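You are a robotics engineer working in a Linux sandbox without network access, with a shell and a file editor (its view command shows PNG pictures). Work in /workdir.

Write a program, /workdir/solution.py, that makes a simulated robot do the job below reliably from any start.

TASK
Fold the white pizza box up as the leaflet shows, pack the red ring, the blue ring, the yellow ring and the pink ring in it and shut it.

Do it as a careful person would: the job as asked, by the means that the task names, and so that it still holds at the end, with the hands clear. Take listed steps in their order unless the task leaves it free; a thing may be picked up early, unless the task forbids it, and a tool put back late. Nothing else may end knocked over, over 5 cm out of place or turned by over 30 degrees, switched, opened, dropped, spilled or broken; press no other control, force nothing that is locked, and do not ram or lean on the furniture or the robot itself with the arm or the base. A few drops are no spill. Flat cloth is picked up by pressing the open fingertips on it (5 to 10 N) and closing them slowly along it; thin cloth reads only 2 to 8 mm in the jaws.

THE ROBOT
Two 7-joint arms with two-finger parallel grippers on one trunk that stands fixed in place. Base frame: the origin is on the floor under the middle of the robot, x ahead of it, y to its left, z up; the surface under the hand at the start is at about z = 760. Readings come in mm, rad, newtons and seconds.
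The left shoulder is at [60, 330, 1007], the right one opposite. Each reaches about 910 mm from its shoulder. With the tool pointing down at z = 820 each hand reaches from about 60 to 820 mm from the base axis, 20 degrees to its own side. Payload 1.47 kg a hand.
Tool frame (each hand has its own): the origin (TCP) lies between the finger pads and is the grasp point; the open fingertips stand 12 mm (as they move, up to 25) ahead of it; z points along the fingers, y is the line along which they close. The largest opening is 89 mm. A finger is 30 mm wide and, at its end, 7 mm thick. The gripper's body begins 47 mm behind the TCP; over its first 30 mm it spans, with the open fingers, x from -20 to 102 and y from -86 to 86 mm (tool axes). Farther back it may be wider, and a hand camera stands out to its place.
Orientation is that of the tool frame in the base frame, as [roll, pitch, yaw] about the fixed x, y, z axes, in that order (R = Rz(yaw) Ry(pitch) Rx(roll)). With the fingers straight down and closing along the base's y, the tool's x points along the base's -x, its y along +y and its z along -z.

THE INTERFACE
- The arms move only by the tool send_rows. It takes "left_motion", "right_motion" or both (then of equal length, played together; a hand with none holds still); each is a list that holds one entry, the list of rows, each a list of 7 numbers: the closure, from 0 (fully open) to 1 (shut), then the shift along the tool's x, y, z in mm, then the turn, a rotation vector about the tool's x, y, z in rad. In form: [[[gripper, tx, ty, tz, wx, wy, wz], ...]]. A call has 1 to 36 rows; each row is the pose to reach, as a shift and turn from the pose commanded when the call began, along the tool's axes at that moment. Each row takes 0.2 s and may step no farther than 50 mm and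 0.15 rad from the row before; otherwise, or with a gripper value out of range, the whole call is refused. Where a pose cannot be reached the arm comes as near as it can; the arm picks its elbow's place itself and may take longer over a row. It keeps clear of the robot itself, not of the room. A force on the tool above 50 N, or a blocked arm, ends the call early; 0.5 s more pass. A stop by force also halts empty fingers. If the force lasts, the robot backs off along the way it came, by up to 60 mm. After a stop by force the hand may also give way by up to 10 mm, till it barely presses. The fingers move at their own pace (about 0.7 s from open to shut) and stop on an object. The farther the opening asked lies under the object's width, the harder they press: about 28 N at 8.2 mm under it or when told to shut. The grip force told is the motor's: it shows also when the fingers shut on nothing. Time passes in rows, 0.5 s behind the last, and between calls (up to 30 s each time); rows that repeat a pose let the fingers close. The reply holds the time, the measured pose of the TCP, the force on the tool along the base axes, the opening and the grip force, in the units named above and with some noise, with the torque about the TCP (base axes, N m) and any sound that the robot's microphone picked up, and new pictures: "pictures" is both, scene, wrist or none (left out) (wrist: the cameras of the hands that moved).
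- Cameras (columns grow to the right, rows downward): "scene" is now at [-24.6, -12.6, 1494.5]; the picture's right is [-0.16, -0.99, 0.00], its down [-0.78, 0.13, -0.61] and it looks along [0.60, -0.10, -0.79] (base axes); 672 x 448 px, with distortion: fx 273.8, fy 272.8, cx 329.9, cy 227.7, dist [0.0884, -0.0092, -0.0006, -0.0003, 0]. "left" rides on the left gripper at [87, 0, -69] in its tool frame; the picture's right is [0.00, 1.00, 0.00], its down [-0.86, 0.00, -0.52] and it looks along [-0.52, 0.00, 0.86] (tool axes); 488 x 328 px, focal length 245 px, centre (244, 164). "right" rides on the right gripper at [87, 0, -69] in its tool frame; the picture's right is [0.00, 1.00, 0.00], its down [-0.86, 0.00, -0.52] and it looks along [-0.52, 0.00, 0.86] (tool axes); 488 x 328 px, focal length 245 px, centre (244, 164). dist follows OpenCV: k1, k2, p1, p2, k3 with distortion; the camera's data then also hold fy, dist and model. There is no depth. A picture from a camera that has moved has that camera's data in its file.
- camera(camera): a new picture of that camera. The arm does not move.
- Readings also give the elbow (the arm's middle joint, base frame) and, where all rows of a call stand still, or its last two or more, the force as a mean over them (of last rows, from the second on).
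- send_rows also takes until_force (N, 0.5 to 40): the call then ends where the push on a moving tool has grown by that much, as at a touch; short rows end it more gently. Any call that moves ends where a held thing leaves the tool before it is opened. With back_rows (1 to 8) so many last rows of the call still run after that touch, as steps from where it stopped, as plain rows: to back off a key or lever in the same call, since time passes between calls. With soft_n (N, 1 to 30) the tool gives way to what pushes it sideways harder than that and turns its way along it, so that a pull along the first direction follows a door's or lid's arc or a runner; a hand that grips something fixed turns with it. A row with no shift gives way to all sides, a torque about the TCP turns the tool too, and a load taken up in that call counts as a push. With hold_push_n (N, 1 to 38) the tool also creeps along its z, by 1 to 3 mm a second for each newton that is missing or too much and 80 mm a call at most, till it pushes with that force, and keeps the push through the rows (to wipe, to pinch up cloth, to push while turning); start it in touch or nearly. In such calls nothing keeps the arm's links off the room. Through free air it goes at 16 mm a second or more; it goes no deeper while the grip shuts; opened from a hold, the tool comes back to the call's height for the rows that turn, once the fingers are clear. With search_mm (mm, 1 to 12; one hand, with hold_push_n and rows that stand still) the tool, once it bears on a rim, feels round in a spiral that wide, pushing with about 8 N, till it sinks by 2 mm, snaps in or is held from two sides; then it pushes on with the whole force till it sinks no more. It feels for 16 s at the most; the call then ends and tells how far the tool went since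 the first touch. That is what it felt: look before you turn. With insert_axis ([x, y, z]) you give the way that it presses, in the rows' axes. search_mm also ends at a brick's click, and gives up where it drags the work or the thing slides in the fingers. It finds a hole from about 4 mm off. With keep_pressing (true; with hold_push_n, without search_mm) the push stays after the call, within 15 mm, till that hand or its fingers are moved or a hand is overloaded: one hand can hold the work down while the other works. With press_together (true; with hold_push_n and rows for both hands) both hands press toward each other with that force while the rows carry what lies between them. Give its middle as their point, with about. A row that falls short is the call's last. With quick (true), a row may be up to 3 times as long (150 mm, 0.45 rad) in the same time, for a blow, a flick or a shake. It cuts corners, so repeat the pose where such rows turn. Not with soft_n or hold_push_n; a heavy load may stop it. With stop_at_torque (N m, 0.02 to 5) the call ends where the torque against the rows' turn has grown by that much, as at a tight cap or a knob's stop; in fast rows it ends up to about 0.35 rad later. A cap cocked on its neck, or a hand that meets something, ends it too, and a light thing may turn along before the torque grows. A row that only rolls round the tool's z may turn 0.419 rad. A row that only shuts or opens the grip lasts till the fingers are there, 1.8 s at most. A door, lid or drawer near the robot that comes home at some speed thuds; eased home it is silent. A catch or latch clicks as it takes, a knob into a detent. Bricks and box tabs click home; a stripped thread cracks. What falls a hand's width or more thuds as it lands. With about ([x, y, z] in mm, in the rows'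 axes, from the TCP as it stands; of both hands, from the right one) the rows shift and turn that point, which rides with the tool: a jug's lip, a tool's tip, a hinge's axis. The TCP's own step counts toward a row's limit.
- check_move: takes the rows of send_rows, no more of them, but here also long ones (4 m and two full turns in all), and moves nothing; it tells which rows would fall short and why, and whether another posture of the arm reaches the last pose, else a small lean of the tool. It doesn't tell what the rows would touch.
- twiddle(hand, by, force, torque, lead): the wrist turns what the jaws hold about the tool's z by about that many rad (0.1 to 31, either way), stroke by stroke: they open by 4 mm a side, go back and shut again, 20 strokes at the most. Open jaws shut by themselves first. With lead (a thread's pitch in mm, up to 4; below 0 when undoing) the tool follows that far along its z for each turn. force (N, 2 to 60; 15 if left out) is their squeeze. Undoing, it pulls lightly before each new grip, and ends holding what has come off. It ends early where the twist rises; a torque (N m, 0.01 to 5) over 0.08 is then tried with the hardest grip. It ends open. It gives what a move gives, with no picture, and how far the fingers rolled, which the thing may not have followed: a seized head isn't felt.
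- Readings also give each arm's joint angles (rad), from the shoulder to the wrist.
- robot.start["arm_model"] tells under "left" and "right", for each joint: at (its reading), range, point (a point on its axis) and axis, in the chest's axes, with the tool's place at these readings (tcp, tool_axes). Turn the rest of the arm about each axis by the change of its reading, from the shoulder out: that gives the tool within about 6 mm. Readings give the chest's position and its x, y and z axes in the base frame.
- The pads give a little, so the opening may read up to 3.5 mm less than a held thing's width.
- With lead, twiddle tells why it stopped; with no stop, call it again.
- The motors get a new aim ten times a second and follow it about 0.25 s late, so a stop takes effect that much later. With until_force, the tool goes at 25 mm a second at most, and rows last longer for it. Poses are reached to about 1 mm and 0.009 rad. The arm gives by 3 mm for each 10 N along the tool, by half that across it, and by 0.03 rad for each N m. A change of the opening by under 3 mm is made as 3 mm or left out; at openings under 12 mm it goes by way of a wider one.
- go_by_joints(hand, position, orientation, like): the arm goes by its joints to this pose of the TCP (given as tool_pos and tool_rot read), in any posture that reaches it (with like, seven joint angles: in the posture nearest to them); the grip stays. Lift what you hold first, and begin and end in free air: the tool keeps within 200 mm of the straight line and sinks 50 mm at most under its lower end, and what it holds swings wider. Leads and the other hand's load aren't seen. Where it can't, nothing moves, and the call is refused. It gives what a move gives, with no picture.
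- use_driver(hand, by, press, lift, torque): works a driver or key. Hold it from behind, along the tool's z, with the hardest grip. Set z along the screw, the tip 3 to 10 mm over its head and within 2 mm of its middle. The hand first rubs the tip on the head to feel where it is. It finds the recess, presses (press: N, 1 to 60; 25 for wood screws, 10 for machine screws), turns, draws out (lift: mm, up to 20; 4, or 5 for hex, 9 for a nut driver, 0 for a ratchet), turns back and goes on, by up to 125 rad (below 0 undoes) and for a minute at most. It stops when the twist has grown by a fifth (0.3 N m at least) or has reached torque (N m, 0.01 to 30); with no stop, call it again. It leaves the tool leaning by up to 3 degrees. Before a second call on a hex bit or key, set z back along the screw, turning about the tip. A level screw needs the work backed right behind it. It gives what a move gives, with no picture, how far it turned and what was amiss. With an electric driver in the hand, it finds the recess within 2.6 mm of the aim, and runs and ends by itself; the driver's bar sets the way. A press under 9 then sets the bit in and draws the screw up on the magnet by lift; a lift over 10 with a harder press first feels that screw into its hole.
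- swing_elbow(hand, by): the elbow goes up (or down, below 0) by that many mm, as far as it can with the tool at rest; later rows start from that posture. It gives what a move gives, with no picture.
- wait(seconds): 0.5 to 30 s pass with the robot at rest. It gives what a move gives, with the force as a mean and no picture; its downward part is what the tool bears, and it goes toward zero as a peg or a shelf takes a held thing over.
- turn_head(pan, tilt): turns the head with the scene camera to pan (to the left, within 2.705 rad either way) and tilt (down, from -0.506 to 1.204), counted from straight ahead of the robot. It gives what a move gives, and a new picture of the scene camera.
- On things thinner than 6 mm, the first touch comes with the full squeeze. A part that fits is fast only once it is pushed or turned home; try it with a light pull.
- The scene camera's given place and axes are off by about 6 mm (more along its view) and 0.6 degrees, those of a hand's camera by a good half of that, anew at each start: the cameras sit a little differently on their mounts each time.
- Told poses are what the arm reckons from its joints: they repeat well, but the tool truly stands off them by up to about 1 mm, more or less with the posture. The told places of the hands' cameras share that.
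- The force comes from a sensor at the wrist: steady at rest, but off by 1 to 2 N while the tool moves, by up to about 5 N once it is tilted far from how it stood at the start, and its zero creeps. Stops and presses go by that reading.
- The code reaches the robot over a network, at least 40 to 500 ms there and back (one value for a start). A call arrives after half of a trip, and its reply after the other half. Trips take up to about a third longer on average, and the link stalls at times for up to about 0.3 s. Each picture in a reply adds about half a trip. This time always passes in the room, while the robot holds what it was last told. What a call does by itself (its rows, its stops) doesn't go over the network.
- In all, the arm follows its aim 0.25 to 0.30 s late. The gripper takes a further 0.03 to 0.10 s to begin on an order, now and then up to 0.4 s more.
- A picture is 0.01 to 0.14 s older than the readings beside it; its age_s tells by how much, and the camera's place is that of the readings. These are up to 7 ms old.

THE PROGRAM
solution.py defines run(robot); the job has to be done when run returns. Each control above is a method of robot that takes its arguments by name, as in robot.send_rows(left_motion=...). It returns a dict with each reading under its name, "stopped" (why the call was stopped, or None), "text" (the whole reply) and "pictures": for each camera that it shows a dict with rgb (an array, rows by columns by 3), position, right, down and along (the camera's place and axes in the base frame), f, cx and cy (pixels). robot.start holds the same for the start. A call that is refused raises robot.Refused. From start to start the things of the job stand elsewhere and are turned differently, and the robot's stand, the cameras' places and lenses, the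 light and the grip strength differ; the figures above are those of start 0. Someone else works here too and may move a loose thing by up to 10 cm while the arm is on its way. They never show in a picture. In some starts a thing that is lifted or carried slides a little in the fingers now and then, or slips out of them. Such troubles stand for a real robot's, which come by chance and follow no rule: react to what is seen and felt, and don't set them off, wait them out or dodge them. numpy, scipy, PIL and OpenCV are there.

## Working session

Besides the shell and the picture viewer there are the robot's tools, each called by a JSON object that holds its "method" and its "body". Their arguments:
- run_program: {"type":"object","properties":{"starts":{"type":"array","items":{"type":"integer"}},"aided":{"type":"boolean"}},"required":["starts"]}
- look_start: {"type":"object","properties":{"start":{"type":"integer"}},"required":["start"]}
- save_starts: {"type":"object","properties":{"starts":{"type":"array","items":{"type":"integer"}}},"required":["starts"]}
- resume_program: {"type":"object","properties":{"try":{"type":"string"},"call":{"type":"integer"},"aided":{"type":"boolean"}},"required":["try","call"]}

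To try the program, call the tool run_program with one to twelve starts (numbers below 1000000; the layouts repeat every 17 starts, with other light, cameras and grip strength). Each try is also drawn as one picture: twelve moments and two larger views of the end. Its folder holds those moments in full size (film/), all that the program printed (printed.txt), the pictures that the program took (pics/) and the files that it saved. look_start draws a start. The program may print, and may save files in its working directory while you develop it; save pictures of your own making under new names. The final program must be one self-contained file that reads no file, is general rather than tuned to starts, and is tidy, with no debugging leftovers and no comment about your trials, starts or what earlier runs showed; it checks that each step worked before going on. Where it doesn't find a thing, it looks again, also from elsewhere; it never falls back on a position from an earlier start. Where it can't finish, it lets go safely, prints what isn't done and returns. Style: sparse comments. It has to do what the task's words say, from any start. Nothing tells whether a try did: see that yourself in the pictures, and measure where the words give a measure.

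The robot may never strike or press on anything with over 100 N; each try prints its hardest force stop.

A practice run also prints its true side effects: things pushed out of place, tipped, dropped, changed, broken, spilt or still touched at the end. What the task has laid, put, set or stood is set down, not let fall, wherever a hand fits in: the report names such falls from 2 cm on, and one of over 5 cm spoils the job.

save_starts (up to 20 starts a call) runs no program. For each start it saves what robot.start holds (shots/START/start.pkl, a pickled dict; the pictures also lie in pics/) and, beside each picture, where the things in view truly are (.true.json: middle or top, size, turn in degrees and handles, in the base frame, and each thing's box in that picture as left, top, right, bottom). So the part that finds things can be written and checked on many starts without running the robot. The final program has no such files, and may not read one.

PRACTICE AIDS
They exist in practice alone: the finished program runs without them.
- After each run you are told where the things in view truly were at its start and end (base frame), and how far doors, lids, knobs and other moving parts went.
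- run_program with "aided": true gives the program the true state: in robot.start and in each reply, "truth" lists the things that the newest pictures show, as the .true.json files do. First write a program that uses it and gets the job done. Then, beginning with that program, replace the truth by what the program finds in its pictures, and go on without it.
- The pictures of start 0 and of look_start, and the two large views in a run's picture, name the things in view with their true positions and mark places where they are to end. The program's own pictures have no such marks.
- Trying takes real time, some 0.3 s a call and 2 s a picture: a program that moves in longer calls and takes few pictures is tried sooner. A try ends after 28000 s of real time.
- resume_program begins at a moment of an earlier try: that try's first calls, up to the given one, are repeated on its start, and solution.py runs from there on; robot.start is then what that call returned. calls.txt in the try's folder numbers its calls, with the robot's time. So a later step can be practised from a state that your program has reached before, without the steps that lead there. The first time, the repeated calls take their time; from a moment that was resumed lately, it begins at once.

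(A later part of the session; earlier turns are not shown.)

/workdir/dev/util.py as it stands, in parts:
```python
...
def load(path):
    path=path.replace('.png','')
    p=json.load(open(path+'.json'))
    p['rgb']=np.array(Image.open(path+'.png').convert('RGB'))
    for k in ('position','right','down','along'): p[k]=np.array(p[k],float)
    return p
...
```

```bash
cd /workdir; ls; ls dev; cat dev/mk.sh dev/last.sh
```

```text
dev
pics
runs
shots
solution.py
start0
base.py
bot.py
dbg.py
fake.py
fitc.py
job.py
kin.py
last.sh
m0.png
m1.png
m1.py
m2.png
m2.py
m3.py
m4.py
m5.py
m6.py
mk.sh
t1.py
t2.py
t3.py
util.py
v.png
#!/bin/sh
cd /workdir; cat dev/base.py dev/bot.py dev/kin.py dev/dbg.py dev/job.py dev/$1.py > solution.py; python3 -c "import ast;ast.parse(open('solution.py').read())"
#!/bin/sh
cd /workdir; date; for d in $(ls -d runs/* | tail -${1:-1}); do echo "## $d $(tail -1 $d/calls.txt)"; sed 's/left /L/g; s/right /R/g; s/front /f/g; s/back /b/g; s/\.0,/,/g; s/ tilt 0//; s/  */ /g' $d/log.txt; done
```

```bash
cd /workdir; cat dev/base.py dev/bot.py dev/kin.py dev/dbg.py
```

```text
import numpy as np
import cv2
from scipy.spatial.transform import Rotation as Rot, Slerp

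def unit(v):
    v = np.asarray(v, float)
    return v / np.linalg.norm(v)

def frame(z, x):
    z = unit(z); x = np.asarray(x, float); x = unit(x - z * (x @ z))
    return np.column_stack([x, np.cross(z, x), z])

def project(pic, P):
    P = np.atleast_2d(np.asarray(P, float)) - np.array(pic['position'])
    A = np.array([pic['right'], pic['down'], pic['along']])
    q = P @ A.T
    x, y = q[:, 0] / q[:, 2], q[:, 1] / q[:, 2]
    if pic.get('dist') is not None:
        k1, k2, p1, p2, k3 = pic['dist']
        r2 = x * x + y * y
        s = 1 + k1 * r2 + k2 * r2 ** 2 + k3 * r2 ** 3
        x, y = x * s + 2 * p1 * x * y + p2 * (r2 + 2 * x * x), y * s + p1 * (r2 + 2 * y * y) + 2 * p2 * x * y
    return np.column_stack([pic['cx'] + pic['f'] * x, pic['cy'] + pic.get('fy', pic['f']) * y])

def rays(pic, uv):
    uv = np.atleast_2d(np.asarray(uv, float))
    K = np.array([[pic['f'], 0, pic['cx']], [0, pic.get('fy', pic['f']), pic['cy']], [0, 0, 1]])
    n = cv2.undistortPoints(uv[:, None], K, np.array(pic.get('dist', np.zeros(5)), float))[:, 0]
    return np.column_stack([n, np.ones(len(n))]) @ np.array([pic['right'], pic['down'], pic['along']])

def on_plane(pic, uv, z):
    d = rays(pic, uv); o = np.array(pic['position'])
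    return o + d * ((z - o[2]) / d[:, 2])[:, None]

DOWN = frame([0, 0, -1], [-1, 0, 0])
HANDS = ('left', 'right')

class Bot:
    def __init__(self, robot):
        self.robot = robot
        self.last = robot.start
        self.p, self.R, self.g = {}, {}, {}
        for h in HANDS:
            self.sync(h)
            self.g[h] = float(np.clip(1 - self.last[h + '_opening'] / 88.7, 0, 1))

    def pos(self, h):
        return np.array(self.last[h + '_tool_pos'], float)

    def rot(self, h):
        return Rot.from_euler('xyz', self.last[h + '_tool_rot']).as_matrix()

    def force(self, h):
        return np.array(self.last[h + '_contact_force'], float)

    def sync(self, h):
        self.p[h], self.R[h] = self.pos(h), self.rot(h)

    def astray(self, h):
        return np.linalg.norm(self.pos(h) - self.p[h]) > 2.5 + np.linalg.norm(self.force(h))

    def rows(self, h, poses):
        p0, R0 = self.p[h], self.R[h]
        return [[float(g), *map(float, R0.T @ (p - p0)), *map(float, Rot.from_matrix(R0.T @ R).as_rotvec())] for p, R, g in poses]

    def play(self, tracks, check=True, **opts):
        n = max(len(t) for t in tracks.values())
        tracks = {h: t + [t[-1]] * (n - len(t)) for h, t in tracks.items()}
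        pictures = opts.pop('pictures', None)
        i = 0
        while i < n:
            m = min(36, n - i)
            for h, t in tracks.items():
                turn = [np.linalg.norm(Rot.from_matrix(self.R[h].T @ R).as_rotvec()) for _, R, _ in t[i:i + m]]
                m = min(m, next((k for k, a in enumerate(turn) if a > 2.8), m))
            args = {h + '_motion': [self.rows(h, t[i:i + m])] for h, t in tracks.items()}
            if pictures and i + m == n:
                args['pictures'] = pictures
            self.last = self.robot.send_rows(**args, **opts)
            for h, t in tracks.items():
                self.p[h], self.R[h], self.g[h] = t[i + m - 1]
            if [x for x in notes(self.last) if 'as much as was asked' not in x]: log('   note', notes(self.last))
            if self.last['stopped']:
                for h in tracks:
                    self.sync(h)
                break
            for h in tracks:
                if check and self.astray(h) and not opts.get('hold_push_n'):
                    self.last = {**self.last, **self.robot.wait(seconds=0.5), 'pictures': self.last.get('pictures')}
                    if self.astray(h):
                        log('ASTRAY', h, self.pos(h) - self.p[h], self.force(h))
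                        self.sync(h)
            i += m
        return self.last

    def track(self, h, points, mm=40, rad=0.14):
        p0, R0, g0 = self.p[h], self.R[h], self.g[h]
        out = []
        for p, R, g in points:
            p = p0 if p is None else np.asarray(p, float)
            R = R0 if R is None else R
            g = g0 if g is None else g
            w = Rot.from_matrix(R0.T @ R).as_rotvec()
            n = max(1, int(np.ceil(max(np.linalg.norm(p - p0) / mm, np.linalg.norm(w) / rad))))
            out += [(p0 + (p - p0) * k / n, R0 @ Rot.from_rotvec(w * k / n).as_matrix(), g) for k in range(1, n + 1)]
            p0, R0, g0 = p, R, g
        return out

    def go(self, h, p=None, R=None, g=None, mm=40, rad=0.14, **opts):
        return self.play({h: self.track(h, [(p, R, g)], mm, rad)}, **opts)

    def look(self, cam):
        return self.robot.camera(camera=cam)['pictures'][cam]

CAM_AT = np.array([87., 0, -69])
CAM_AXES = np.array([[0, 1, 0], [-0.856, 0, -0.517], [-0.517, 0, 0.856]])

def camera_pose(at, along, down):
    along = unit(along); down = unit(np.asarray(down, float) - along * (np.asarray(down, float) @ along))
    A = np.array([np.cross(down, along), down, along])
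    R = A.T @ CAM_AXES
    R = Rot.from_matrix(R).as_matrix()
    return np.asarray(at, float) - R @ CAM_AT, R

J_POINT = np.array([[0, 0, 0], [0, 0, 0], [0, 0, 293], [52.5, 0, 293], [-25, 0, 635.5], [-25, 0, 635.5], [-101, 0, 732.5]], float)
J_TCP = np.array([-101, 0, 882.3])
J_TOOL = np.diag([-1., -1, 1])
J_LO = np.array([-3.054, -2.024, -3.054, -0.052, -3.054, -1.658, -3.054])
J_HI = np.array([3.054, 2.059, 3.054, 3.159, 3.054, 3.106, 3.054])
SIDE = {'left': 1., 'right': -1.}

def fk(h, q):
    s = SIDE[h]
    R, t = np.eye(3), np.array([60, 330 * s, 1007.])
    pts, axes = [], []
    for i in range(7):
        c, n = np.cos(q[i]), np.sin(q[i])
        if i % 2:
            Ri, a = np.array([[c, 0, n], [0, 1, 0], [-n, 0, c]]), R[:, 1]
        else:
            Ri, a = np.array([[c, s * n, 0], [-s * n, c, 0], [0, 0, 1]]), -s * R[:, 2]
        pts.append(R @ J_POINT[i] + t); axes.append(a)
        t = t + R @ (J_POINT[i] - Ri @ J_POINT[i]); R = R @ Ri
    return R @ J_TCP + t, R @ J_TOOL, np.array(pts), np.array(axes)

def ik(h, p, R, q0, iters=60):
    q = np.array(q0, float)
    for _ in range(iters):
        pc, Rc, pts, axes = fk(h, q)
        e = np.r_[(p - pc) / 300, Rot.from_matrix(R @ Rc.T).as_rotvec()]
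        if np.abs(e).max() < 1e-4:
            return q
        J = np.vstack([np.cross(axes, pc - pts).T / 300, axes.T])
        dq = J.T @ np.linalg.solve(J @ J.T + 1e-3 * np.eye(6), e)
        q = np.clip(q + dq * min(1, 0.5 / np.abs(dq).max()), J_LO, J_HI)
    return None

def posture_cost(h, q):
    _, _, pts, axes = fk(h, q)
    margin = np.minimum(q - J_LO, J_HI - q)
    bulge = pts[3] + SIDE[h] * axes[3] * 70
    out = max(SIDE[h] * bulge[1], SIDE[h] * pts[3][1])
    c = np.sum(np.maximum(0, 0.6 - margin) ** 2) * 10 + 0.3 * q[2] ** 2 + 0.1 * q[4] ** 2
    c += (max(0, out - 350) / 30) ** 2 * (h == 'right') + (max(0, 1100 - pts[3][2]) / 50) ** 2
    return c

def posture(h, p, R):
    best = []
    rel = p - [60, 330 * SIDE[h], 0]
    az = -SIDE[h] * np.arctan2(rel[1], rel[0])
    for sw in (-0.8, -0.4, 0, 0.4, 0.8):
        for q7 in (-2., 0, 2.):
            q = ik(h, p, R, [az - sw, 0.4, sw, 1.5, 0, 1.2, q7], 30)
            if q is not None:
                best.append((posture_cost(h, q), q))
    return min(best, key=lambda b: b[0])[1] if best else None

LOG=open('log.txt','w')
np.set_printoptions(suppress=True,linewidth=200)
def log(*a):
    print(*[np.round(x,1) if isinstance(x,(np.ndarray,float)) else x for x in a],file=LOG,flush=True)
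def rx(a): return Rot.from_rotvec([np.radians(a),0,0]).as_matrix()
def ry(a): return Rot.from_rotvec([0,np.radians(a),0]).as_matrix()
def rz(a): return Rot.from_rotvec([0,0,np.radians(a)]).as_matrix()
def notes(r):
    return [l for l in r['text'].split('\n') if not any(l.startswith(k) for k in ('t:','left_','right_','chest','head','left joints','right joints','stops so'))]
def truth(r):
    T={t['name'].replace('white pizza box','').strip() or 'box':t for t in r.get('truth',[])}
    return T
SEEN={}
def angles(r):
    T=truth(r); s=''
    for n,t in sorted(T.items()):
        if 'now' in t and abs(t['now']-SEEN.get(n,0))>1.5: s+=f"{n}={t['now']:.0f} "; SEEN[n]=t['now']
    if 'box' in T:
        k=f"| {T['box']['centre']} {T['box']['yaw']} tilt {T['box']['tilt']}"
        if k!=SEEN.get('box'): s+=k; SEEN['box']=k
    return s
def jump(b,h,p,R):
    q=posture(h,np.asarray(p,float),R)
    b.last=b.robot.go_by_joints(hand=h,position=[float(x) for x in p],orientation=[float(x) for x in Rot.from_matrix(R).as_euler('xyz')],like=[float(x) for x in q])
    b.p[h],b.R[h]=np.asarray(p,float),R
    if notes(b.last): log('jump',h,notes(b.last))
def tool(phi,lean=0,to=0):
    """camera azimuth phi; hand leaning by lean degrees toward azimuth to"""
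    R=rz(phi-180)@DOWN
    ax=np.array([-np.sin(np.radians(to)),np.cos(np.radians(to)),0])
    return Rot.from_rotvec(ax*np.radians(lean)).as_matrix()@R

def record(b):
    import json
    f=open('rec.jsonl','w'); play=b.play
    def p2(tracks,**o):
        r=play(tracks,**o)
        if not r['stopped'] and not o.get('hold_push_n'):
            for h in tracks:
                f.write(json.dumps(dict(h=h,q=list(r[h+'_joint angles']),F=list(r[h+'_contact_force']),M=list(r[h+'_moment']),p=list(r[h+'_tool_pos']),rot=list(r[h+'_tool_rot']),cp=list(map(float,b.p[h])),cR=b.R[h].tolist()))+'\n'); f.flush()
        return r
    b.play=p2
```

```bash
cd /workdir; cat dev/job.py
```

```text
def rz(a):
    return Rot.from_euler('z', a, degrees=True).as_matrix()

def tool(phi, lean=0, to=0):
    """Fingers down, the camera toward azimuth phi, the hand leaning toward azimuth `to` (degrees)."""
    axis = np.array([-np.sin(np.radians(to)), np.cos(np.radians(to)), 0])
    return Rot.from_rotvec(axis * np.radians(lean)).as_matrix() @ rz(phi - 180) @ DOWN

def reach(g):
    return np.interp(g, [0, .1, .2, .3, .4, .5, .6, .7, .9, 1], [12.8, 16, 18.8, 21, 22.5, 23.9, 24.7, 25.5, 25.5, 24.8])

def pad(R, g, toward):
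    """Tool-frame place of the tip edge of the pad on the finger that lies toward `toward`."""
    return np.array([0, np.sign(R[:, 1] @ toward) * 44.35 * (1 - g), reach(g)])

def azimuth(v):
    return np.degrees(np.arctan2(v[1], v[0]))

def sc(a):
    return np.sin(np.radians(a)), np.cos(np.radians(a))

def steps(a, b, step):
    return np.linspace(a, b, int(np.ceil(abs(b - a) / step)) + 1)[1:]

TIP = np.array([0, 0, 24.8])
UP = np.array([0, 0, 1.])
SHOULDER = {'left': np.array([60, 330, 1007.]), 'right': np.array([60, -330, 1007.])}

class Job:
    def __init__(self, robot):
        self.robot, self.b = robot, Bot(robot)
        self.c, self.Y, self.axis = np.zeros(3), np.eye(3), {}

    def pose(self, at, R, g, off=None):
        """The hand's pose that brings its point `off` to `at`; `at` and R are in the box frame."""
        off = np.array([0, 0, reach(g)]) if off is None else off
        return self.c + self.Y @ (np.asarray(at, float) - R @ off), self.Y @ R, g

    def where(self, h, off=TIP):
        return self.Y.T @ (self.b.pos(h) + self.b.rot(h) @ off - self.c)

    def force(self, h):
        return self.Y.T @ self.b.force(h)

    def move(self, h, poses, mm=40, rad=0.14, **opts):
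        return self.b.play({h: self.b.track(h, poses, mm, rad)}, **opts)

    def jump(self, h, pose):
        jump(self.b, h, pose[0], pose[1])

    def rise(self, h, w):
        self.move(h, [(self.b.p[h] + UP * max(0, w - self.where(h)[2]), None, None)])

    def hold(self, h, at, R, push=30, w=0, slant=0.5):
        b = self.b
        self.move(h, [self.pose([*at, 75], R, 1), self.pose([*at, w + 12], R, 1)])
        self.move(h, [self.pose([*at, w - 5], R, 1)], mm=3, until_force=3)
        self.axis[h] = unit(slant * unit((SHOULDER[h] - b.p[h]) * [1, 1, 0]) - UP)
        b.play({h: [(b.p[h], b.R[h], 1)] * 8}, hold_push_n=push, keep_pressing=True,
               insert_axis=[float(x) for x in b.R[h].T @ self.axis[h]])
        log('hold', self.where(h), self.force(h))

    def let_go(self, h, w=90):
        b = self.b
        b.play({h: b.track(h, [(b.p[h] - self.axis[h] * 48, None, None)], 10) + [(b.p[h] - self.axis[h] * 48, b.R[h], 1)]}, check=False)
        b.sync(h)
        self.rise(h, w)

    def lift_flap(self, h, hinge, out, length, phi, push, first=27, bow=0, g=0.2):
        """Presses a pad against the flat flap's edge and carries the edge up by friction.

        The first stroke only creases the flap, so that the next finds its edge well up on the pad."""
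        out = np.array([*out, 0.])
        R = tool(phi, 3.5 if g < 0.3 else 5.5, azimuth(out))
        off = pad(R, g, out)
        at = lambda r, w: self.pose(np.array([*hinge, w]) + out * r, R, g, off)
        self.move(h, [at(length + 6, 65), at(length + 6, 5)])
        self.move(h, [at(length + 6, -6)], mm=1.5, until_force=2)
        table = self.where(h, off)[2]
        depth, sink, creased = push / 1.6, 1.5, False
        def arc(a):
            s, c = sc(a)
            d = (depth + 2 * min(a / 24, 1)) * np.interp(a, [50, 80], [1, 0])
            r = length - bow * min(a / 24, 1)
            below = np.interp(a, [50, 85], [0.15 * length, 12]) if creased else 0
            if a > 90:
                return at((r - 12) * c + 1.3 * s, 1.3 + (r - 12) * s - 1.3 * c)
            return at((r - d) * c + 1.3 * s, table - sink * d / (depth + 2) + max(0, (r - 0.3 * d) * s - below))
        for _ in range(5):
            self.move(h, [at(length + 4, table - 0.5), arc(0)], mm=3)
            log('in', table, self.where(h, off), self.force(h))
            if not creased:
                depth += np.clip((push - self.force(h) @ out) / 1.6, -3, 4)
                sink += np.clip((3.5 - self.force(h)[2]) / 2, -1, 2.5)
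            self.move(h, [arc(0)] * 2 + [arc(a) for a in steps(0, first, 3.5)])
            log('up', depth, sink, self.where(h, off), self.force(h))
            held = self.force(h) @ out > 2
            if held and creased:
                return at, arc
            creased = creased or held
            top = length * sc(first)[0]
            self.move(h, [at(length * sc(first)[1] - 2, 0.8 * top), at(length, 0.5 * top), at(length + 6, 0.4 * top), at(length + 6, table + 1)], mm=6)
            self.see('pass')
        raise RuntimeError('flap')

    def fold_flap(self, h, hinge, out, length, phi, angle, push=9, g=0.2):
        at, arc = self.lift_flap(h, hinge, out, length, phi, push, g=g)
        self.move(h, [arc(a) for a in [*steps(27, 60, 5), *steps(60, angle, 8)]])
        log('over', self.force(h)); self.see('over')
        self.robot.wait(seconds=8)
        self.move(h, [arc(a) for a in steps(angle, 70, 12)] + [at(length * 0.4 + 8, 65)])
        self.see('released')

    def fold_ear(self, h, su, sv, angle):
        phi = 90 * sv
        def behind(e, w):
            s, c = sc(e)
            along, normal = np.array([-su * s, sv * c, 0]), np.array([su * c, sv * s, 0])
            R = tool(phi, 12 * max(0, -c) + 3 * max(0, s), azimuth(normal))
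            corner = np.array([-15.3, -np.sign(R[:, 1] @ [su, 0, 0]) * 5.5 * np.clip(c / 0.3, -1, 1), 24.8])
            return self.pose(np.array([su * 76.5, sv * 73.3, w]) + 44 * along + 1.3 * normal, R, 1, corner)
        self.move(h, [behind(-40, 70), behind(-40, 30)])
        self.move(h, [behind(e, np.interp(e, [60, angle], [30, 11])) for e in steps(-40, angle, 11)])
        self.robot.wait(seconds=4)
        self.move(h, [behind(e, 11) for e in steps(angle, 70, 15)] + [behind(70, 75)])
        self.see('released')

    def see(self, tag):
        r = self.robot.camera(camera='scene'); log(tag, angles(r)); self.take(r)

    def take(self, r):
        T = truth(r)
        if 'box' in T:
            self.c = np.array([*T['box']['centre'][:2], 760.])
            ax = next((T[k]['axis'] for k in ('front wall', 'back wall') if k in T), None)
            if ax is not None:
                self.Y = rz(np.degrees(np.arctan(ax[1] / ax[0])))

    def pull_near(self, h, by):
        """Draws the blank toward the robot by its far edge, with both fingers."""
        R, g = tool(0, 12, 180), 0.3
        off = np.array([-15.3, 0, reach(g)])
        at = lambda u, w: self.pose([u, 36, w], R, g, off)
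        self.jump(h, at(135, 60))
        self.move(h, [at(135, 60), at(135, 7)])
        self.move(h, [at(135, -6)], mm=1.5, until_force=2)
        table = self.where(h, off)[2]
        self.move(h, [at(128, table), at(124 - by, table)], mm=6)
        log('pull', table, self.force(h))
        self.move(h, [at(130 - by, table + 3), at(130 - by, 70)])
        self.see('pulled')

    def roll_front(self, h):
        at, arc = self.lift_flap(h, (0, -76.5), (0, -1), 101, 0, 7, first=33, bow=2)
        self.see('lifted')
        self.move(h, [arc(a) for a in steps(33, 90, 5)])
        log('front up', self.force(h)); self.see('up')
        self.move(h, [at(101 * sc(a)[1] + 1.3, 1.3 + 101 * sc(a)[0] - 15) for a in steps(90, 35, 10)] + [at(95, 120)])
        self.see('released')

    def roll_over(self, h):
        def pinch(v, w, lean, gap):
            R, g = tool(0, lean, -90), 1 - gap / 88.7
            return self.pose([0, v, w], R, g, pad(R, g, [0, 1, 0]))
        def st(tag):
            log(tag, self.where(h), self.force(h), self.b.last[h + '_opening'], self.b.last[h + '_grasp_force']); self.see('  ')
        self.move(h, [pinch(-180, 110, 10, 50), pinch(-180, 48, 15, 50)])
        self.move(h, [pinch(-76.5 - 80 * sc(a)[1] - 7, 1.3 + 80 * sc(a)[0], np.interp(a, [35, 70], [15, 35]), 50) for a in steps(35, 90, 8)])
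        def over(a):
            s, c = sc(a)
            hinge = [np.interp(a, [0, 45, 90, 135, 180], k) for k in ([-76.5, -73.6, -71.5, -70.5, -69.5], [56.8, 56.2, 55, 53.5, 52])]
            v, w = hinge + np.interp(a, [90, 180], [26, 32]) * np.array([s, c]) + 1.3 * np.array([-c, s]) - [np.interp(a, [20, 70], [6, 0]), 0]
            lean = np.interp(a, [90, 135, 160, 180], [35, 20, 8, 0])
            gap = min(52, (v + 77.8) / sc(lean)[1]) if a > 60 else 50
            return pinch(v, w, lean, gap)
        for a0, a1 in ((0, 60), (60, 100), (100, 135), (135, 160), (160, 180)):
            self.move(h, [over(a) for a in steps(a0, a1, 6)])
            st(f'roll {a1}')
        self.move(h, [pinch(-69.3, 20, 0, 7)] * 3); st('shut')
        for w in (14, 8, 2):
            self.move(h, [pinch(-69.3, w, 0, 7)], mm=2); st('drag')

    def raise_lid(self, h):
        def grip(a, g, back=0):
            turn = Rot.from_euler('x', a, degrees=True)
            R = Rot.from_euler('x', a + 8 * min(1, a / 15), degrees=True).as_matrix() @ tool(90, 35, 90)
            return self.pose(turn.apply([-71.5, 135, 15]) + [0, 76.5, 1.3], R, g, np.array([0, 0, 25. + back]))
        self.move(h, [self.pose([-71.5, 250, 90], tool(90, 35, 90), 0.6), grip(0, 0.6, 35), grip(0, 0.6)])
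        self.move(h, [grip(0, 1)] * 4)
        log('wing', self.b.last[h + '_opening'], self.force(h))
        self.move(h, [grip(a, 1) for a in steps(0, 52, 5)])
        log('raised', self.force(h)); self.see('raised')
        self.robot.wait(seconds=2)
        self.move(h, [grip(a, 1) for a in steps(52, 27, 6)])
        self.move(h, [grip(27, 0.6)] * 3 + [grip(27, 0.6, 50)])
        self.see('let go')
        self.move(h, [self.pose([-40, 300, 150], tool(45, 30, 90), 1), self.pose([0, 290, 50], tool(0, 45, 90), 1), self.behind_lid(12)])
        self.move(h, [self.behind_lid(a) for a in steps(12, 91, 5)])
        log('lid up', self.force(h)); self.see('up')
        self.robot.wait(seconds=3)
        self.move(h, [self.behind_lid(a) for a in steps(91, 36, 8)])
        self.see('released')

    def behind_lid(self, a):
        R = tool(0, np.interp(a, [50, 120], [45, 30]), 90)
        edge = np.array([0, -5.5 * np.sign(R[1, 1]), 24.8])
        s, c = sc(a)
        if a <= 90:
            v, w = np.array([76.5, 1.3]) + 170 * np.array([c, s]) + 1.3 * np.array([s, -c])
        else:
            v, w = np.array([76.5, 49]) + np.interp(a, [90, 150], [122, 95]) * np.array([c, s]) + 1.3 * np.array([s, -c])
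        return self.pose([0, v, w], R, 1, edge * [1, np.interp(a, [130, 165], [1, -1]), 1])

    def close_lid(self, h):
        a0 = 36
        for a1 in (90, 115, 130, 145, 160, 168, 174, 180, 184):
            self.move(h, [self.behind_lid(a) for a in steps(a0, a1, 4)]); a0 = a1
            log('close', a1, self.where(h), self.force(h), self.force('right'))
            r = self.robot.camera(camera=h); log('   ', angles(r)); self.see('   ')
```

```bash
cd /workdir; for f in m3 m4 m5 m6; do echo "#### $f"; cat dev/$f.py; done; cat dev/util.py dev/fake.py
```

```text
#### m3

def run(robot):
    j = Job(robot); b = j.b; record(b); j.take(robot.start)
    b.play({'left': b.track('left', [(j.pose([-40, 120, 200], DOWN, .2)[0], None, 0.2)]), 'right': b.track('right', [(j.pose([-30, -200, 250], DOWN, 1)[0], None, 1)])})
    if j.c[0] > 535: j.pull_near('left', min(70, j.c[0] - 515)); j.move('left', [j.pose([-100, 60, 80], tool(90), .2)])
    else: j.jump('left', j.pose([-100, 60, 80], tool(90), .2))
    R = tool(0, 25, -90)
    j.jump('right', j.pose([0, -45, 80], R, 1))
    j.hold('right', (0, -45), R)
    j.fold_flap('left', (-76.5, 40), (-1, 0), 47.7, 90, 157)
    j.fold_flap('left', (76.5, 40), (1, 0), 47.7, 90, 162)
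    j.fold_ear('left', 1, 1, 152)
    j.fold_ear('left', -1, 1, 152)
    j.let_go('right', 70)
    R = tool(0, 30, 90)
    b.play({'right': b.track('right', [j.pose([60, -140, 80], tool(-90), 1)]), 'left': b.track('left', [j.pose([0, 100, 90], R, 1)])})
    j.hold('left', (0, 25), R)
    j.fold_ear('right', 1, -1, 152)
    j.fold_ear('right', -1, -1, 152)
    j.roll_front('right')
    j.roll_over('right')
#### m4

def run(robot):
    j = Job(robot); b = j.b; j.see('start'); b.g['left']=1; h='right'; b.g[h]=1-7/88.7
    def st(tag,h='right'):
        log(tag, j.where(h), j.force(h), b.last['right_opening'], b.last['right_grasp_force']); j.see('  ')
    def pin(u,w,gap,v=-72.9): return j.pose([u,v,w],tool(0),1-gap/88.7,TIP)
    j.move(h,[(None,None,1-14/88.7)]*3); b.last=robot.wait(seconds=.5); b.sync(h); st('eased')
    j.move(h,[pin(22,22,14)],mm=8); st('moved')
    j.move(h,[pin(22,22,0)]*4); st('hard')
    for w in (16,10,5):
        j.move(h,[pin(22,w,0)],mm=2); st('drag')
        if 'click' in b.last['text']: return
    j.move(h,[pin(22,14,7)]*3); st('light')
    j.let_go('left',75)
    R=tool(90,28,150)
    j.move('left',[j.pose([-48,-20,75],R,1),j.pose([-48,-71,68],R,1)]); st('left above','left')
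    for w in (54,48,42,36,30):
        j.move('left',[j.pose([-48,-71,w],R,1)],mm=2); st('press','left')
        if 'click' in b.last['text']: break
    j.rise('left',80)
    j.move(h,[(None,None,.5)]*3); st('open')
#### m5

def run(robot):
    j = Job(robot); b = j.b; j.see('start'); b.g['left']=1
    j.move('left',[j.pose([-40,230,90],tool(90),.2)])
    j.rise('right',80)
    R=tool(0,19,-100)
    j.move('right',[j.pose([0,100,90],R,1)])
    j.hold('right',(0,140),R)
    j.fold_flap('left',(-70.5,222),(-1,0),40.5,90,147)
    j.fold_flap('left',(70.5,222),(1,0),40.5,90,152)
    j.fold_flap('left',(20,267),(0,1),38,0,178,g=0.5)
    j.let_go('right',80)
    R=tool(0,25,-90)
    j.hold('right',(0,-10),R)
    j.raise_lid('left')
    j.let_go('right',80)
    j.see('state')
#### m6

def run(robot):
    j = Job(robot); b = j.b; j.see('start'); b.g['right']=1
    j.axis['right']=unit(0.5 * unit((SHOULDER['right'] - b.p['right']) * [1, 1, 0]) - UP)
    j.let_go('right',80)
    j.hold('right',(20,5),tool(0,22,-90))
    j.see('held')
    j.raise_lid('left')
    j.let_go('right',80)
    j.see('state')
    j.hold('right',(0,-77),tool(0,24,-90),push=22,w=50,slant=0.3)
    j.see('held')
    j.close_lid('left')
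    robot.wait(seconds=5)
    j.move('left',[j.behind_lid(178),j.behind_lid(170),j.behind_lid(150),j.behind_lid(120)],mm=5)
    log(angles(robot.camera(camera='left'))); j.see('off')
    j.let_go('right',120)
    robot.wait(seconds=10)
    log(angles(robot.camera(camera='left'))); j.see('later')
import sys, json, pickle
sys.path.insert(0,'/workdir/dev')
from base import *
from PIL import Image
def load(path):
    path=path.replace('.png','')
    p=json.load(open(path+'.json'))
    p['rgb']=np.array(Image.open(path+'.png').convert('RGB'))
    for k in ('position','right','down','along'): p[k]=np.array(p[k],float)
    return p
def rectify(pic,c,yaw,z,ur,vr,s):
    us=np.arange(ur[0],ur[1],1/s); vs=np.arange(vr[0],vr[1],1/s)
    V,U=np.meshgrid(vs,us)
    ca,sa=np.cos(yaw),np.sin(yaw)
    P=np.column_stack([(c[0]+ca*U-sa*V).ravel(),(c[1]+sa*U+ca*V).ravel(),np.full(U.size,z)])
    uv=project(pic,P).astype(np.float32).reshape(*U.shape,2)
    return cv2.remap(pic['rgb'],uv[...,0],uv[...,1],cv2.INTER_CUBIC)
# offline dry run: python3 dev/fake.py x y yaw  -> reach margins of every call of solution.py
import sys,pickle,os,traceback
import numpy as np
from scipy.spatial.transform import Rotation as Rot
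os.chdir('/tmp')
G={}; exec(compile(open('/workdir/solution.py').read(),'solution.py','exec'),G)
class Fake:
    class Refused(Exception): pass
    def __init__(s,x,y,yaw):
        st=pickle.load(open('/workdir/shots/0/start.pkl','rb'))
        s.q={h:np.array(st[h+'_joint angles']) for h in ('left','right')}
        if os.environ.get('MID'): s.q={'left':np.array([.4,.3,0,2.,0,.8,1.9]),'right':np.array([.5,.3,0,2.,0.3,.8,.4])}
        s.p={};s.R={};s.g={'left':0,'right':0};s.t=0;s.box=(x,y,yaw);s.n=0;s.told=0
        for h in s.q: s.p[h],s.R[h]=G['fk'](h,s.q[h])[:2]
        s.start=s.reply()
    def reply(s,stopped=None):
        x,y,yaw=s.box
        r=dict(t=s.t,stopped=stopped,text='',pictures={},truth=[dict(name='white pizza box',centre=[x,y,761],yaw=yaw,tilt=0),dict(name='white pizza box front wall',axis=[-np.cos(np.radians(yaw)),-np.sin(np.radians(yaw)),0],now=0)])
        for h in s.q:
            r.update({h+'_tool_pos':s.p[h].copy(),h+'_tool_rot':Rot.from_matrix(s.R[h]).as_euler('xyz'),h+'_contact_force':s.F(h),h+'_moment':np.zeros(3),h+'_opening':88.7*(1-s.g[h]),h+'_grasp_force':0,h+'_joint angles':s.q[h].tolist()})
        return r
    def F(s,h):
        for f,_ in traceback.walk_stack(None):
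            if f.f_code.co_name=='lift_flap' and 'out' in f.f_locals: return 8*np.array(f.f_locals['out'])+[0,0,3]
        return np.zeros(3)
    def who(s): return '>'.join(f.name+':'+str(f.lineno) for f in traceback.extract_stack() if f.filename=='solution.py' and f.name not in('play','p2','move','go'))
    def send_rows(s,until_force=None,**k):
        s.n+=1; stopped=None; s.t+=0.7
        for h in s.q:
            if h+'_motion' not in k: continue
            rows=np.array(k[h+'_motion'][0]); assert len(rows)<=36
            p0,R0=s.p[h],s.R[h]; worst=[9,9,0,0]; prev=np.zeros(7)
            for r in rows:
                assert np.linalg.norm(r[1:4]-prev[1:4])<=50 and 0<=r[0]<=1,(r,s.who())
                assert np.linalg.norm((Rot.from_rotvec(prev[4:]).inv()*Rot.from_rotvec(r[4:])).as_rotvec())<=0.15 or np.abs(r[4:6]).max()<1e-6; prev=r
                p,R=p0+R0@r[1:4],R0@Rot.from_rotvec(r[4:]).as_matrix()
                s.p[h],s.R[h],s.g[h]=p,R,r[0]
                q=G['ik'](h,p,R,s.q[h])
                if q is None: worst[2]+=1
                else:
                    s.q[h]=q; worst[0]=min(worst[0],q[3]); worst[1]=min(worst[1],np.minimum(q-G['J_LO'],G['J_HI']-q).min()); worst[3]=min(worst[3],G['fk'](h,q)[2][3][1])
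                if until_force and p[2]+R[2,2]*G['reach'](r[0])<760: stopped='touch';break
            if (worst[2] or worst[0]<0.95 or worst[1]<0.3 or worst[3]<-370) and s.told<8: s.told+=1; print(s.n,h,s.who(),np.round(worst,2),np.round(s.q[h],2))
        s.t+=0.2*len(rows)
        return s.reply(stopped)
    def go_by_joints(s,hand,position,orientation,like):
        s.p[hand],s.R[hand],s.q[hand]=np.array(position),Rot.from_euler('xyz',orientation).as_matrix(),np.array(like); s.t+=4; return s.reply()
    def camera(s,camera): return s.reply()
    def wait(s,seconds): s.t+=seconds+.2; return s.reply()
a=[float(x) for x in sys.argv[1:]]
for i in range(0,len(a),3):
    print('==',a[i:i+3]); f=Fake(*a[i:i+3]); G['run'](f); print('time',round(f.t),'calls',f.n)
```

```bash
cd /workdir; ls runs; ls runs/023*; ls runs/023*/film runs/023*/pics | head -80; cat runs/023*/printed.txt | head -50; dev/last.sh 1; cat shots/0/pics/*scene.true.json | python3 -c "import sys,json; [print(t) for t in (lambda d: d if isinstance(d,list) else d.get('things',d))(json.load(sys.stdin))]"
```

```text
002_start0
003_start0
004_start2
005_start2
006_start2
007_start2
008_start2
009_start2
010_start2
011_start2
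012_start2
013_start2
014_start2
015_start0
016_start0
017_start0
018_start1
018_start2
019_start1
019_start2
020_start2
021_start2
022_start2
023_start2
calls.txt
film
film.png
log.txt
pics
printed.txt
solution.py
runs/023_start2/film:
00_250s.png
01_296s.png
02_329s.png
03_367s.png
04_378s.png
05_403s.png
06_413s.png
07_428s.png
08_434s.png
09_440s.png
10_445s.png
11_472s.png

runs/023_start2/pics:
213_scene.json
213_scene.png
214_scene.json
214_scene.png
220_scene.json
220_scene.png
224_scene.json
224_scene.png
228_scene.json
228_scene.png
231_scene.json
231_scene.png
234_scene.json
234_scene.png
237_scene.json
237_scene.png
241_scene.json
241_scene.png
243_left.json
243_left.png
244_scene.json
244_scene.png
246_left.json
246_left.png
247_scene.json
247_scene.png
249_left.json
249_left.png
250_scene.json
250_scene.png
252_left.json
252_left.png
253_scene.json
253_scene.png
255_left.json
255_left.png
256_scene.json
256_scene.png
258_left.json
258_left.png
259_scene.json
259_scene.png
261_left.json
261_left.png
262_scene.json
262_scene.png
264_left.json
264_left.png
265_scene.json
265_scene.png
267_left.json
267_left.png
268_scene.json
268_scene.png
271_left.json
271_left.png
272_scene.json
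272_scene.png
276_left.json
276_left.png
277_scene.json
277_scene.png
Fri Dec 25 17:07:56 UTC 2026
## runs/023_start2 237 471.8 s camera
start inner wall=99 Lbear=88 Llid wing=84 Lside=89 lid flap=103 Rlid wing=86 Rside=89 wall top=80 | [494, 96, 762.0] -3.0
hold [20.3 5.4 3.1] [ 5.4 8.4 27.7]
held fwall=90 Lfear=90 Rbear=88 Rfear=90 | [494, 97, 761.0] -3.0
wing 2.8 [-1.6 -2.2 0.7]
raised [-1.9 -2.2 -3.9]
raised Llid wing=90 lid=10 | [494, 96, 761.0] -4.0
let go bwall=15 Llid wing=85 
lid up [-0.6 0.8 0.2]
up bwall=56 lid=46 | [494, 93, 761.0] -4.0
released lid=22 | [493, 93, 761.0] -4.0
state 
hold [ 0.4 -75.2 49.7] [-3.9 -1.5 24.5]
held | [494, 93, 762.0] -4.0
close 90 [ 0.1 82. 167.9] [0.1 0.7 0.2] [-3.4 -1.4 24.2]
 bwall=58 lid=42 | [494, 93, 762.0] -4.0 tilt 1
 
close 115 [ 0.3 35.3 146.8] [-0.6 0.6 0.6] [-3. -0.6 24. ]
 bwall=74 lid=46 | [494, 94, 762.0] -4.0
 
close 130 [ -0.1 14.6 126.9] [-0.1 -0. 1. ] [-1.7 -0.5 23.5]
 bwall=86 Lbear=89 
 lid=45 
close 145 [ -0.1 -2.1 105.3] [0.2 0.1 1.6] [-1.8 -0.5 23.3]
 bwall=90 Llid wing=86 lid=55 
 
close 160 [ 0.1 -16.1 84.7] [0.5 0.6 1.2] [-1.9 -0.7 23.7]
 lid=70 
 
close 168 [ 0.2 -21.3 73.1] [0.3 0.1 1.2] [-1.7 -0.6 23.5]
 lid=77 
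 
close 174 [ 0.6 -22.6 63.2] [0.9 0.7 1.8] [-1.6 -0.5 23.5]
 lid=83 
 
close 180 [ 0.6 -23.7 53.4] [ 0.3 -0.3 1.6] [-1.7 -0.4 23.4]
 lid=89 
 
close 184 [ 0.5 -23.5 47.5] [-0.4 0.3 4.2] [-1.7 -0.4 23.5]
 lid=93 Rlid wing=88 | [494, 94, 761.0] -4.0
 
bwall=84 lid=71 Rbear=89 | [494, 94, 762.0] -4.0
off 
lid=68 | [494, 94, 761.0] -4.0
later 
{'name': 'white pizza box', 'centre': [594.0, 87.0, 761.0], 'size': [153.0, 153.0, 3.0], 'yaw': 2.0, 'tilt': 0, 'foot_top_z': [760.0, 763.0], 'box': [247, 200, 296, 243]}
{'name': 'red ring', 'centre': [462.0, -287.0, 780.0], 'size': [40.0, 40.0, 16.0], 'yaw': 28.0, 'tilt': 0, 'foot_top_z': [772.0, 788.0], 'box': [382, 226, 396, 239]}
{'name': 'white pizza box inside', 'top': [594.0, 88.0, 763.0], 'size': [126.0, 116.0], 'yaw': 2.0}
{'name': 'blue ring', 'centre': [537.0, -248.0, 780.0], 'size': [40.0, 40.0, 16.0], 'yaw': 28.0, 'tilt': 0, 'foot_top_z': [772.0, 788.0], 'box': [364, 211, 377, 223]}
{'name': 'yellow ring', 'centre': [423.0, -212.0, 780.0], 'size': [40.0, 40.0, 16.0], 'yaw': 28.0, 'tilt': 0, 'foot_top_z': [772.0, 788.0], 'box': [362, 239, 376, 253]}
{'name': 'pink ring', 'centre': [498.0, -173.0, 780.0], 'size': [40.0, 40.0, 16.0], 'yaw': 28.0, 'tilt': 0, 'foot_top_z': [772.0, 788.0], 'box': [345, 222, 358, 235]}
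{'name': 'napkin ring board', 'centre': [480.0, -230.0, 766.0], 'size': [170.0, 170.0, 12.0], 'yaw': 28.0, 'tilt': 0, 'foot_top_z': [760.0, 772.0], 'box': [333, 206, 407, 266]}
{'name': 'white pizza box left side', 'centre': [493.0, 83.0, 761.0], 'moves': 'turns', 'axis': [-0.04, 1.0, 0.0], 'pivot': [517.0, 84.0, 761.0], 'now': 0.0, 'shut_open': [90.0, 0.0], 'box': [249, 234, 297, 254]}
{'name': 'white pizza box left front ear', 'centre': [497.0, -20.0, 761.0], 'handles': [[508.0, -42.0, 761.0]], 'moves': 'turns', 'axis': [-1.0, -0.04, 0.0], 'pivot': [495.0, 10.0, 761.0], 'now': -0.0, 'shut_open': [90.0, 0.0], 'box': [295, 232, 315, 246]}
{'name': 'white pizza box left back ear', 'centre': [489.0, 183.0, 761.0], 'handles': [[498.0, 204.0, 761.0]], 'moves': 'turns', 'axis': [1.0, 0.04, 0.0], 'pivot': [490.0, 156.0, 761.0], 'now': 0.0, 'shut_open': [90.0, 0.0], 'box': [231, 243, 250, 256]}
{'name': 'white pizza box inner wall', 'centre': [600.0, -68.0, 761.0], 'handles': [[600.0, -84.0, 761.0]], 'moves': 'turns', 'axis': [-1.0, -0.04, 0.0], 'pivot': [599.0, -45.0, 761.0], 'now': -0.0, 'shut_open': [90.0, 0.0], 'box': [306, 197, 326, 231]}
{'name': 'white pizza box wall top', 'centre': [599.0, -41.0, 761.0], 'moves': 'turns', 'axis': [-1.0, -0.04, 0.0], 'pivot': [599.0, -38.0, 761.0], 'now': -0.0, 'shut_open': [90.0, 0.0], 'box': [303, 199, 312, 232]}
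{'name': 'white pizza box front wall', 'centre': [598.0, -14.0, 761.0], 'moves': 'turns', 'axis': [-1.0, -0.04, 0.0], 'pivot': [597.0, 10.0, 761.0], 'now': -0.0, 'shut_open': [90.0, 0.0], 'box': [290, 198, 311, 235]}
{'name': 'white pizza box back wall', 'centre': [590.0, 187.0, 761.0], 'moves': 'turns', 'axis': [1.0, 0.04, 0.0], 'pivot': [591.0, 163.0, 761.0], 'now': -0.0, 'shut_open': [90.0, 0.0], 'box': [232, 207, 248, 245]}
{'name': 'white pizza box left lid wing', 'centre': [496.0, 282.0, 761.0], 'handles': [[481.0, 293.0, 761.0]], 'moves': 'turns', 'axis': [-0.04, 1.0, 0.0], 'pivot': [514.0, 280.0, 761.0], 'now': 0.0, 'shut_open': [90.0, 0.0], 'box': [186, 244, 231, 262]}
```

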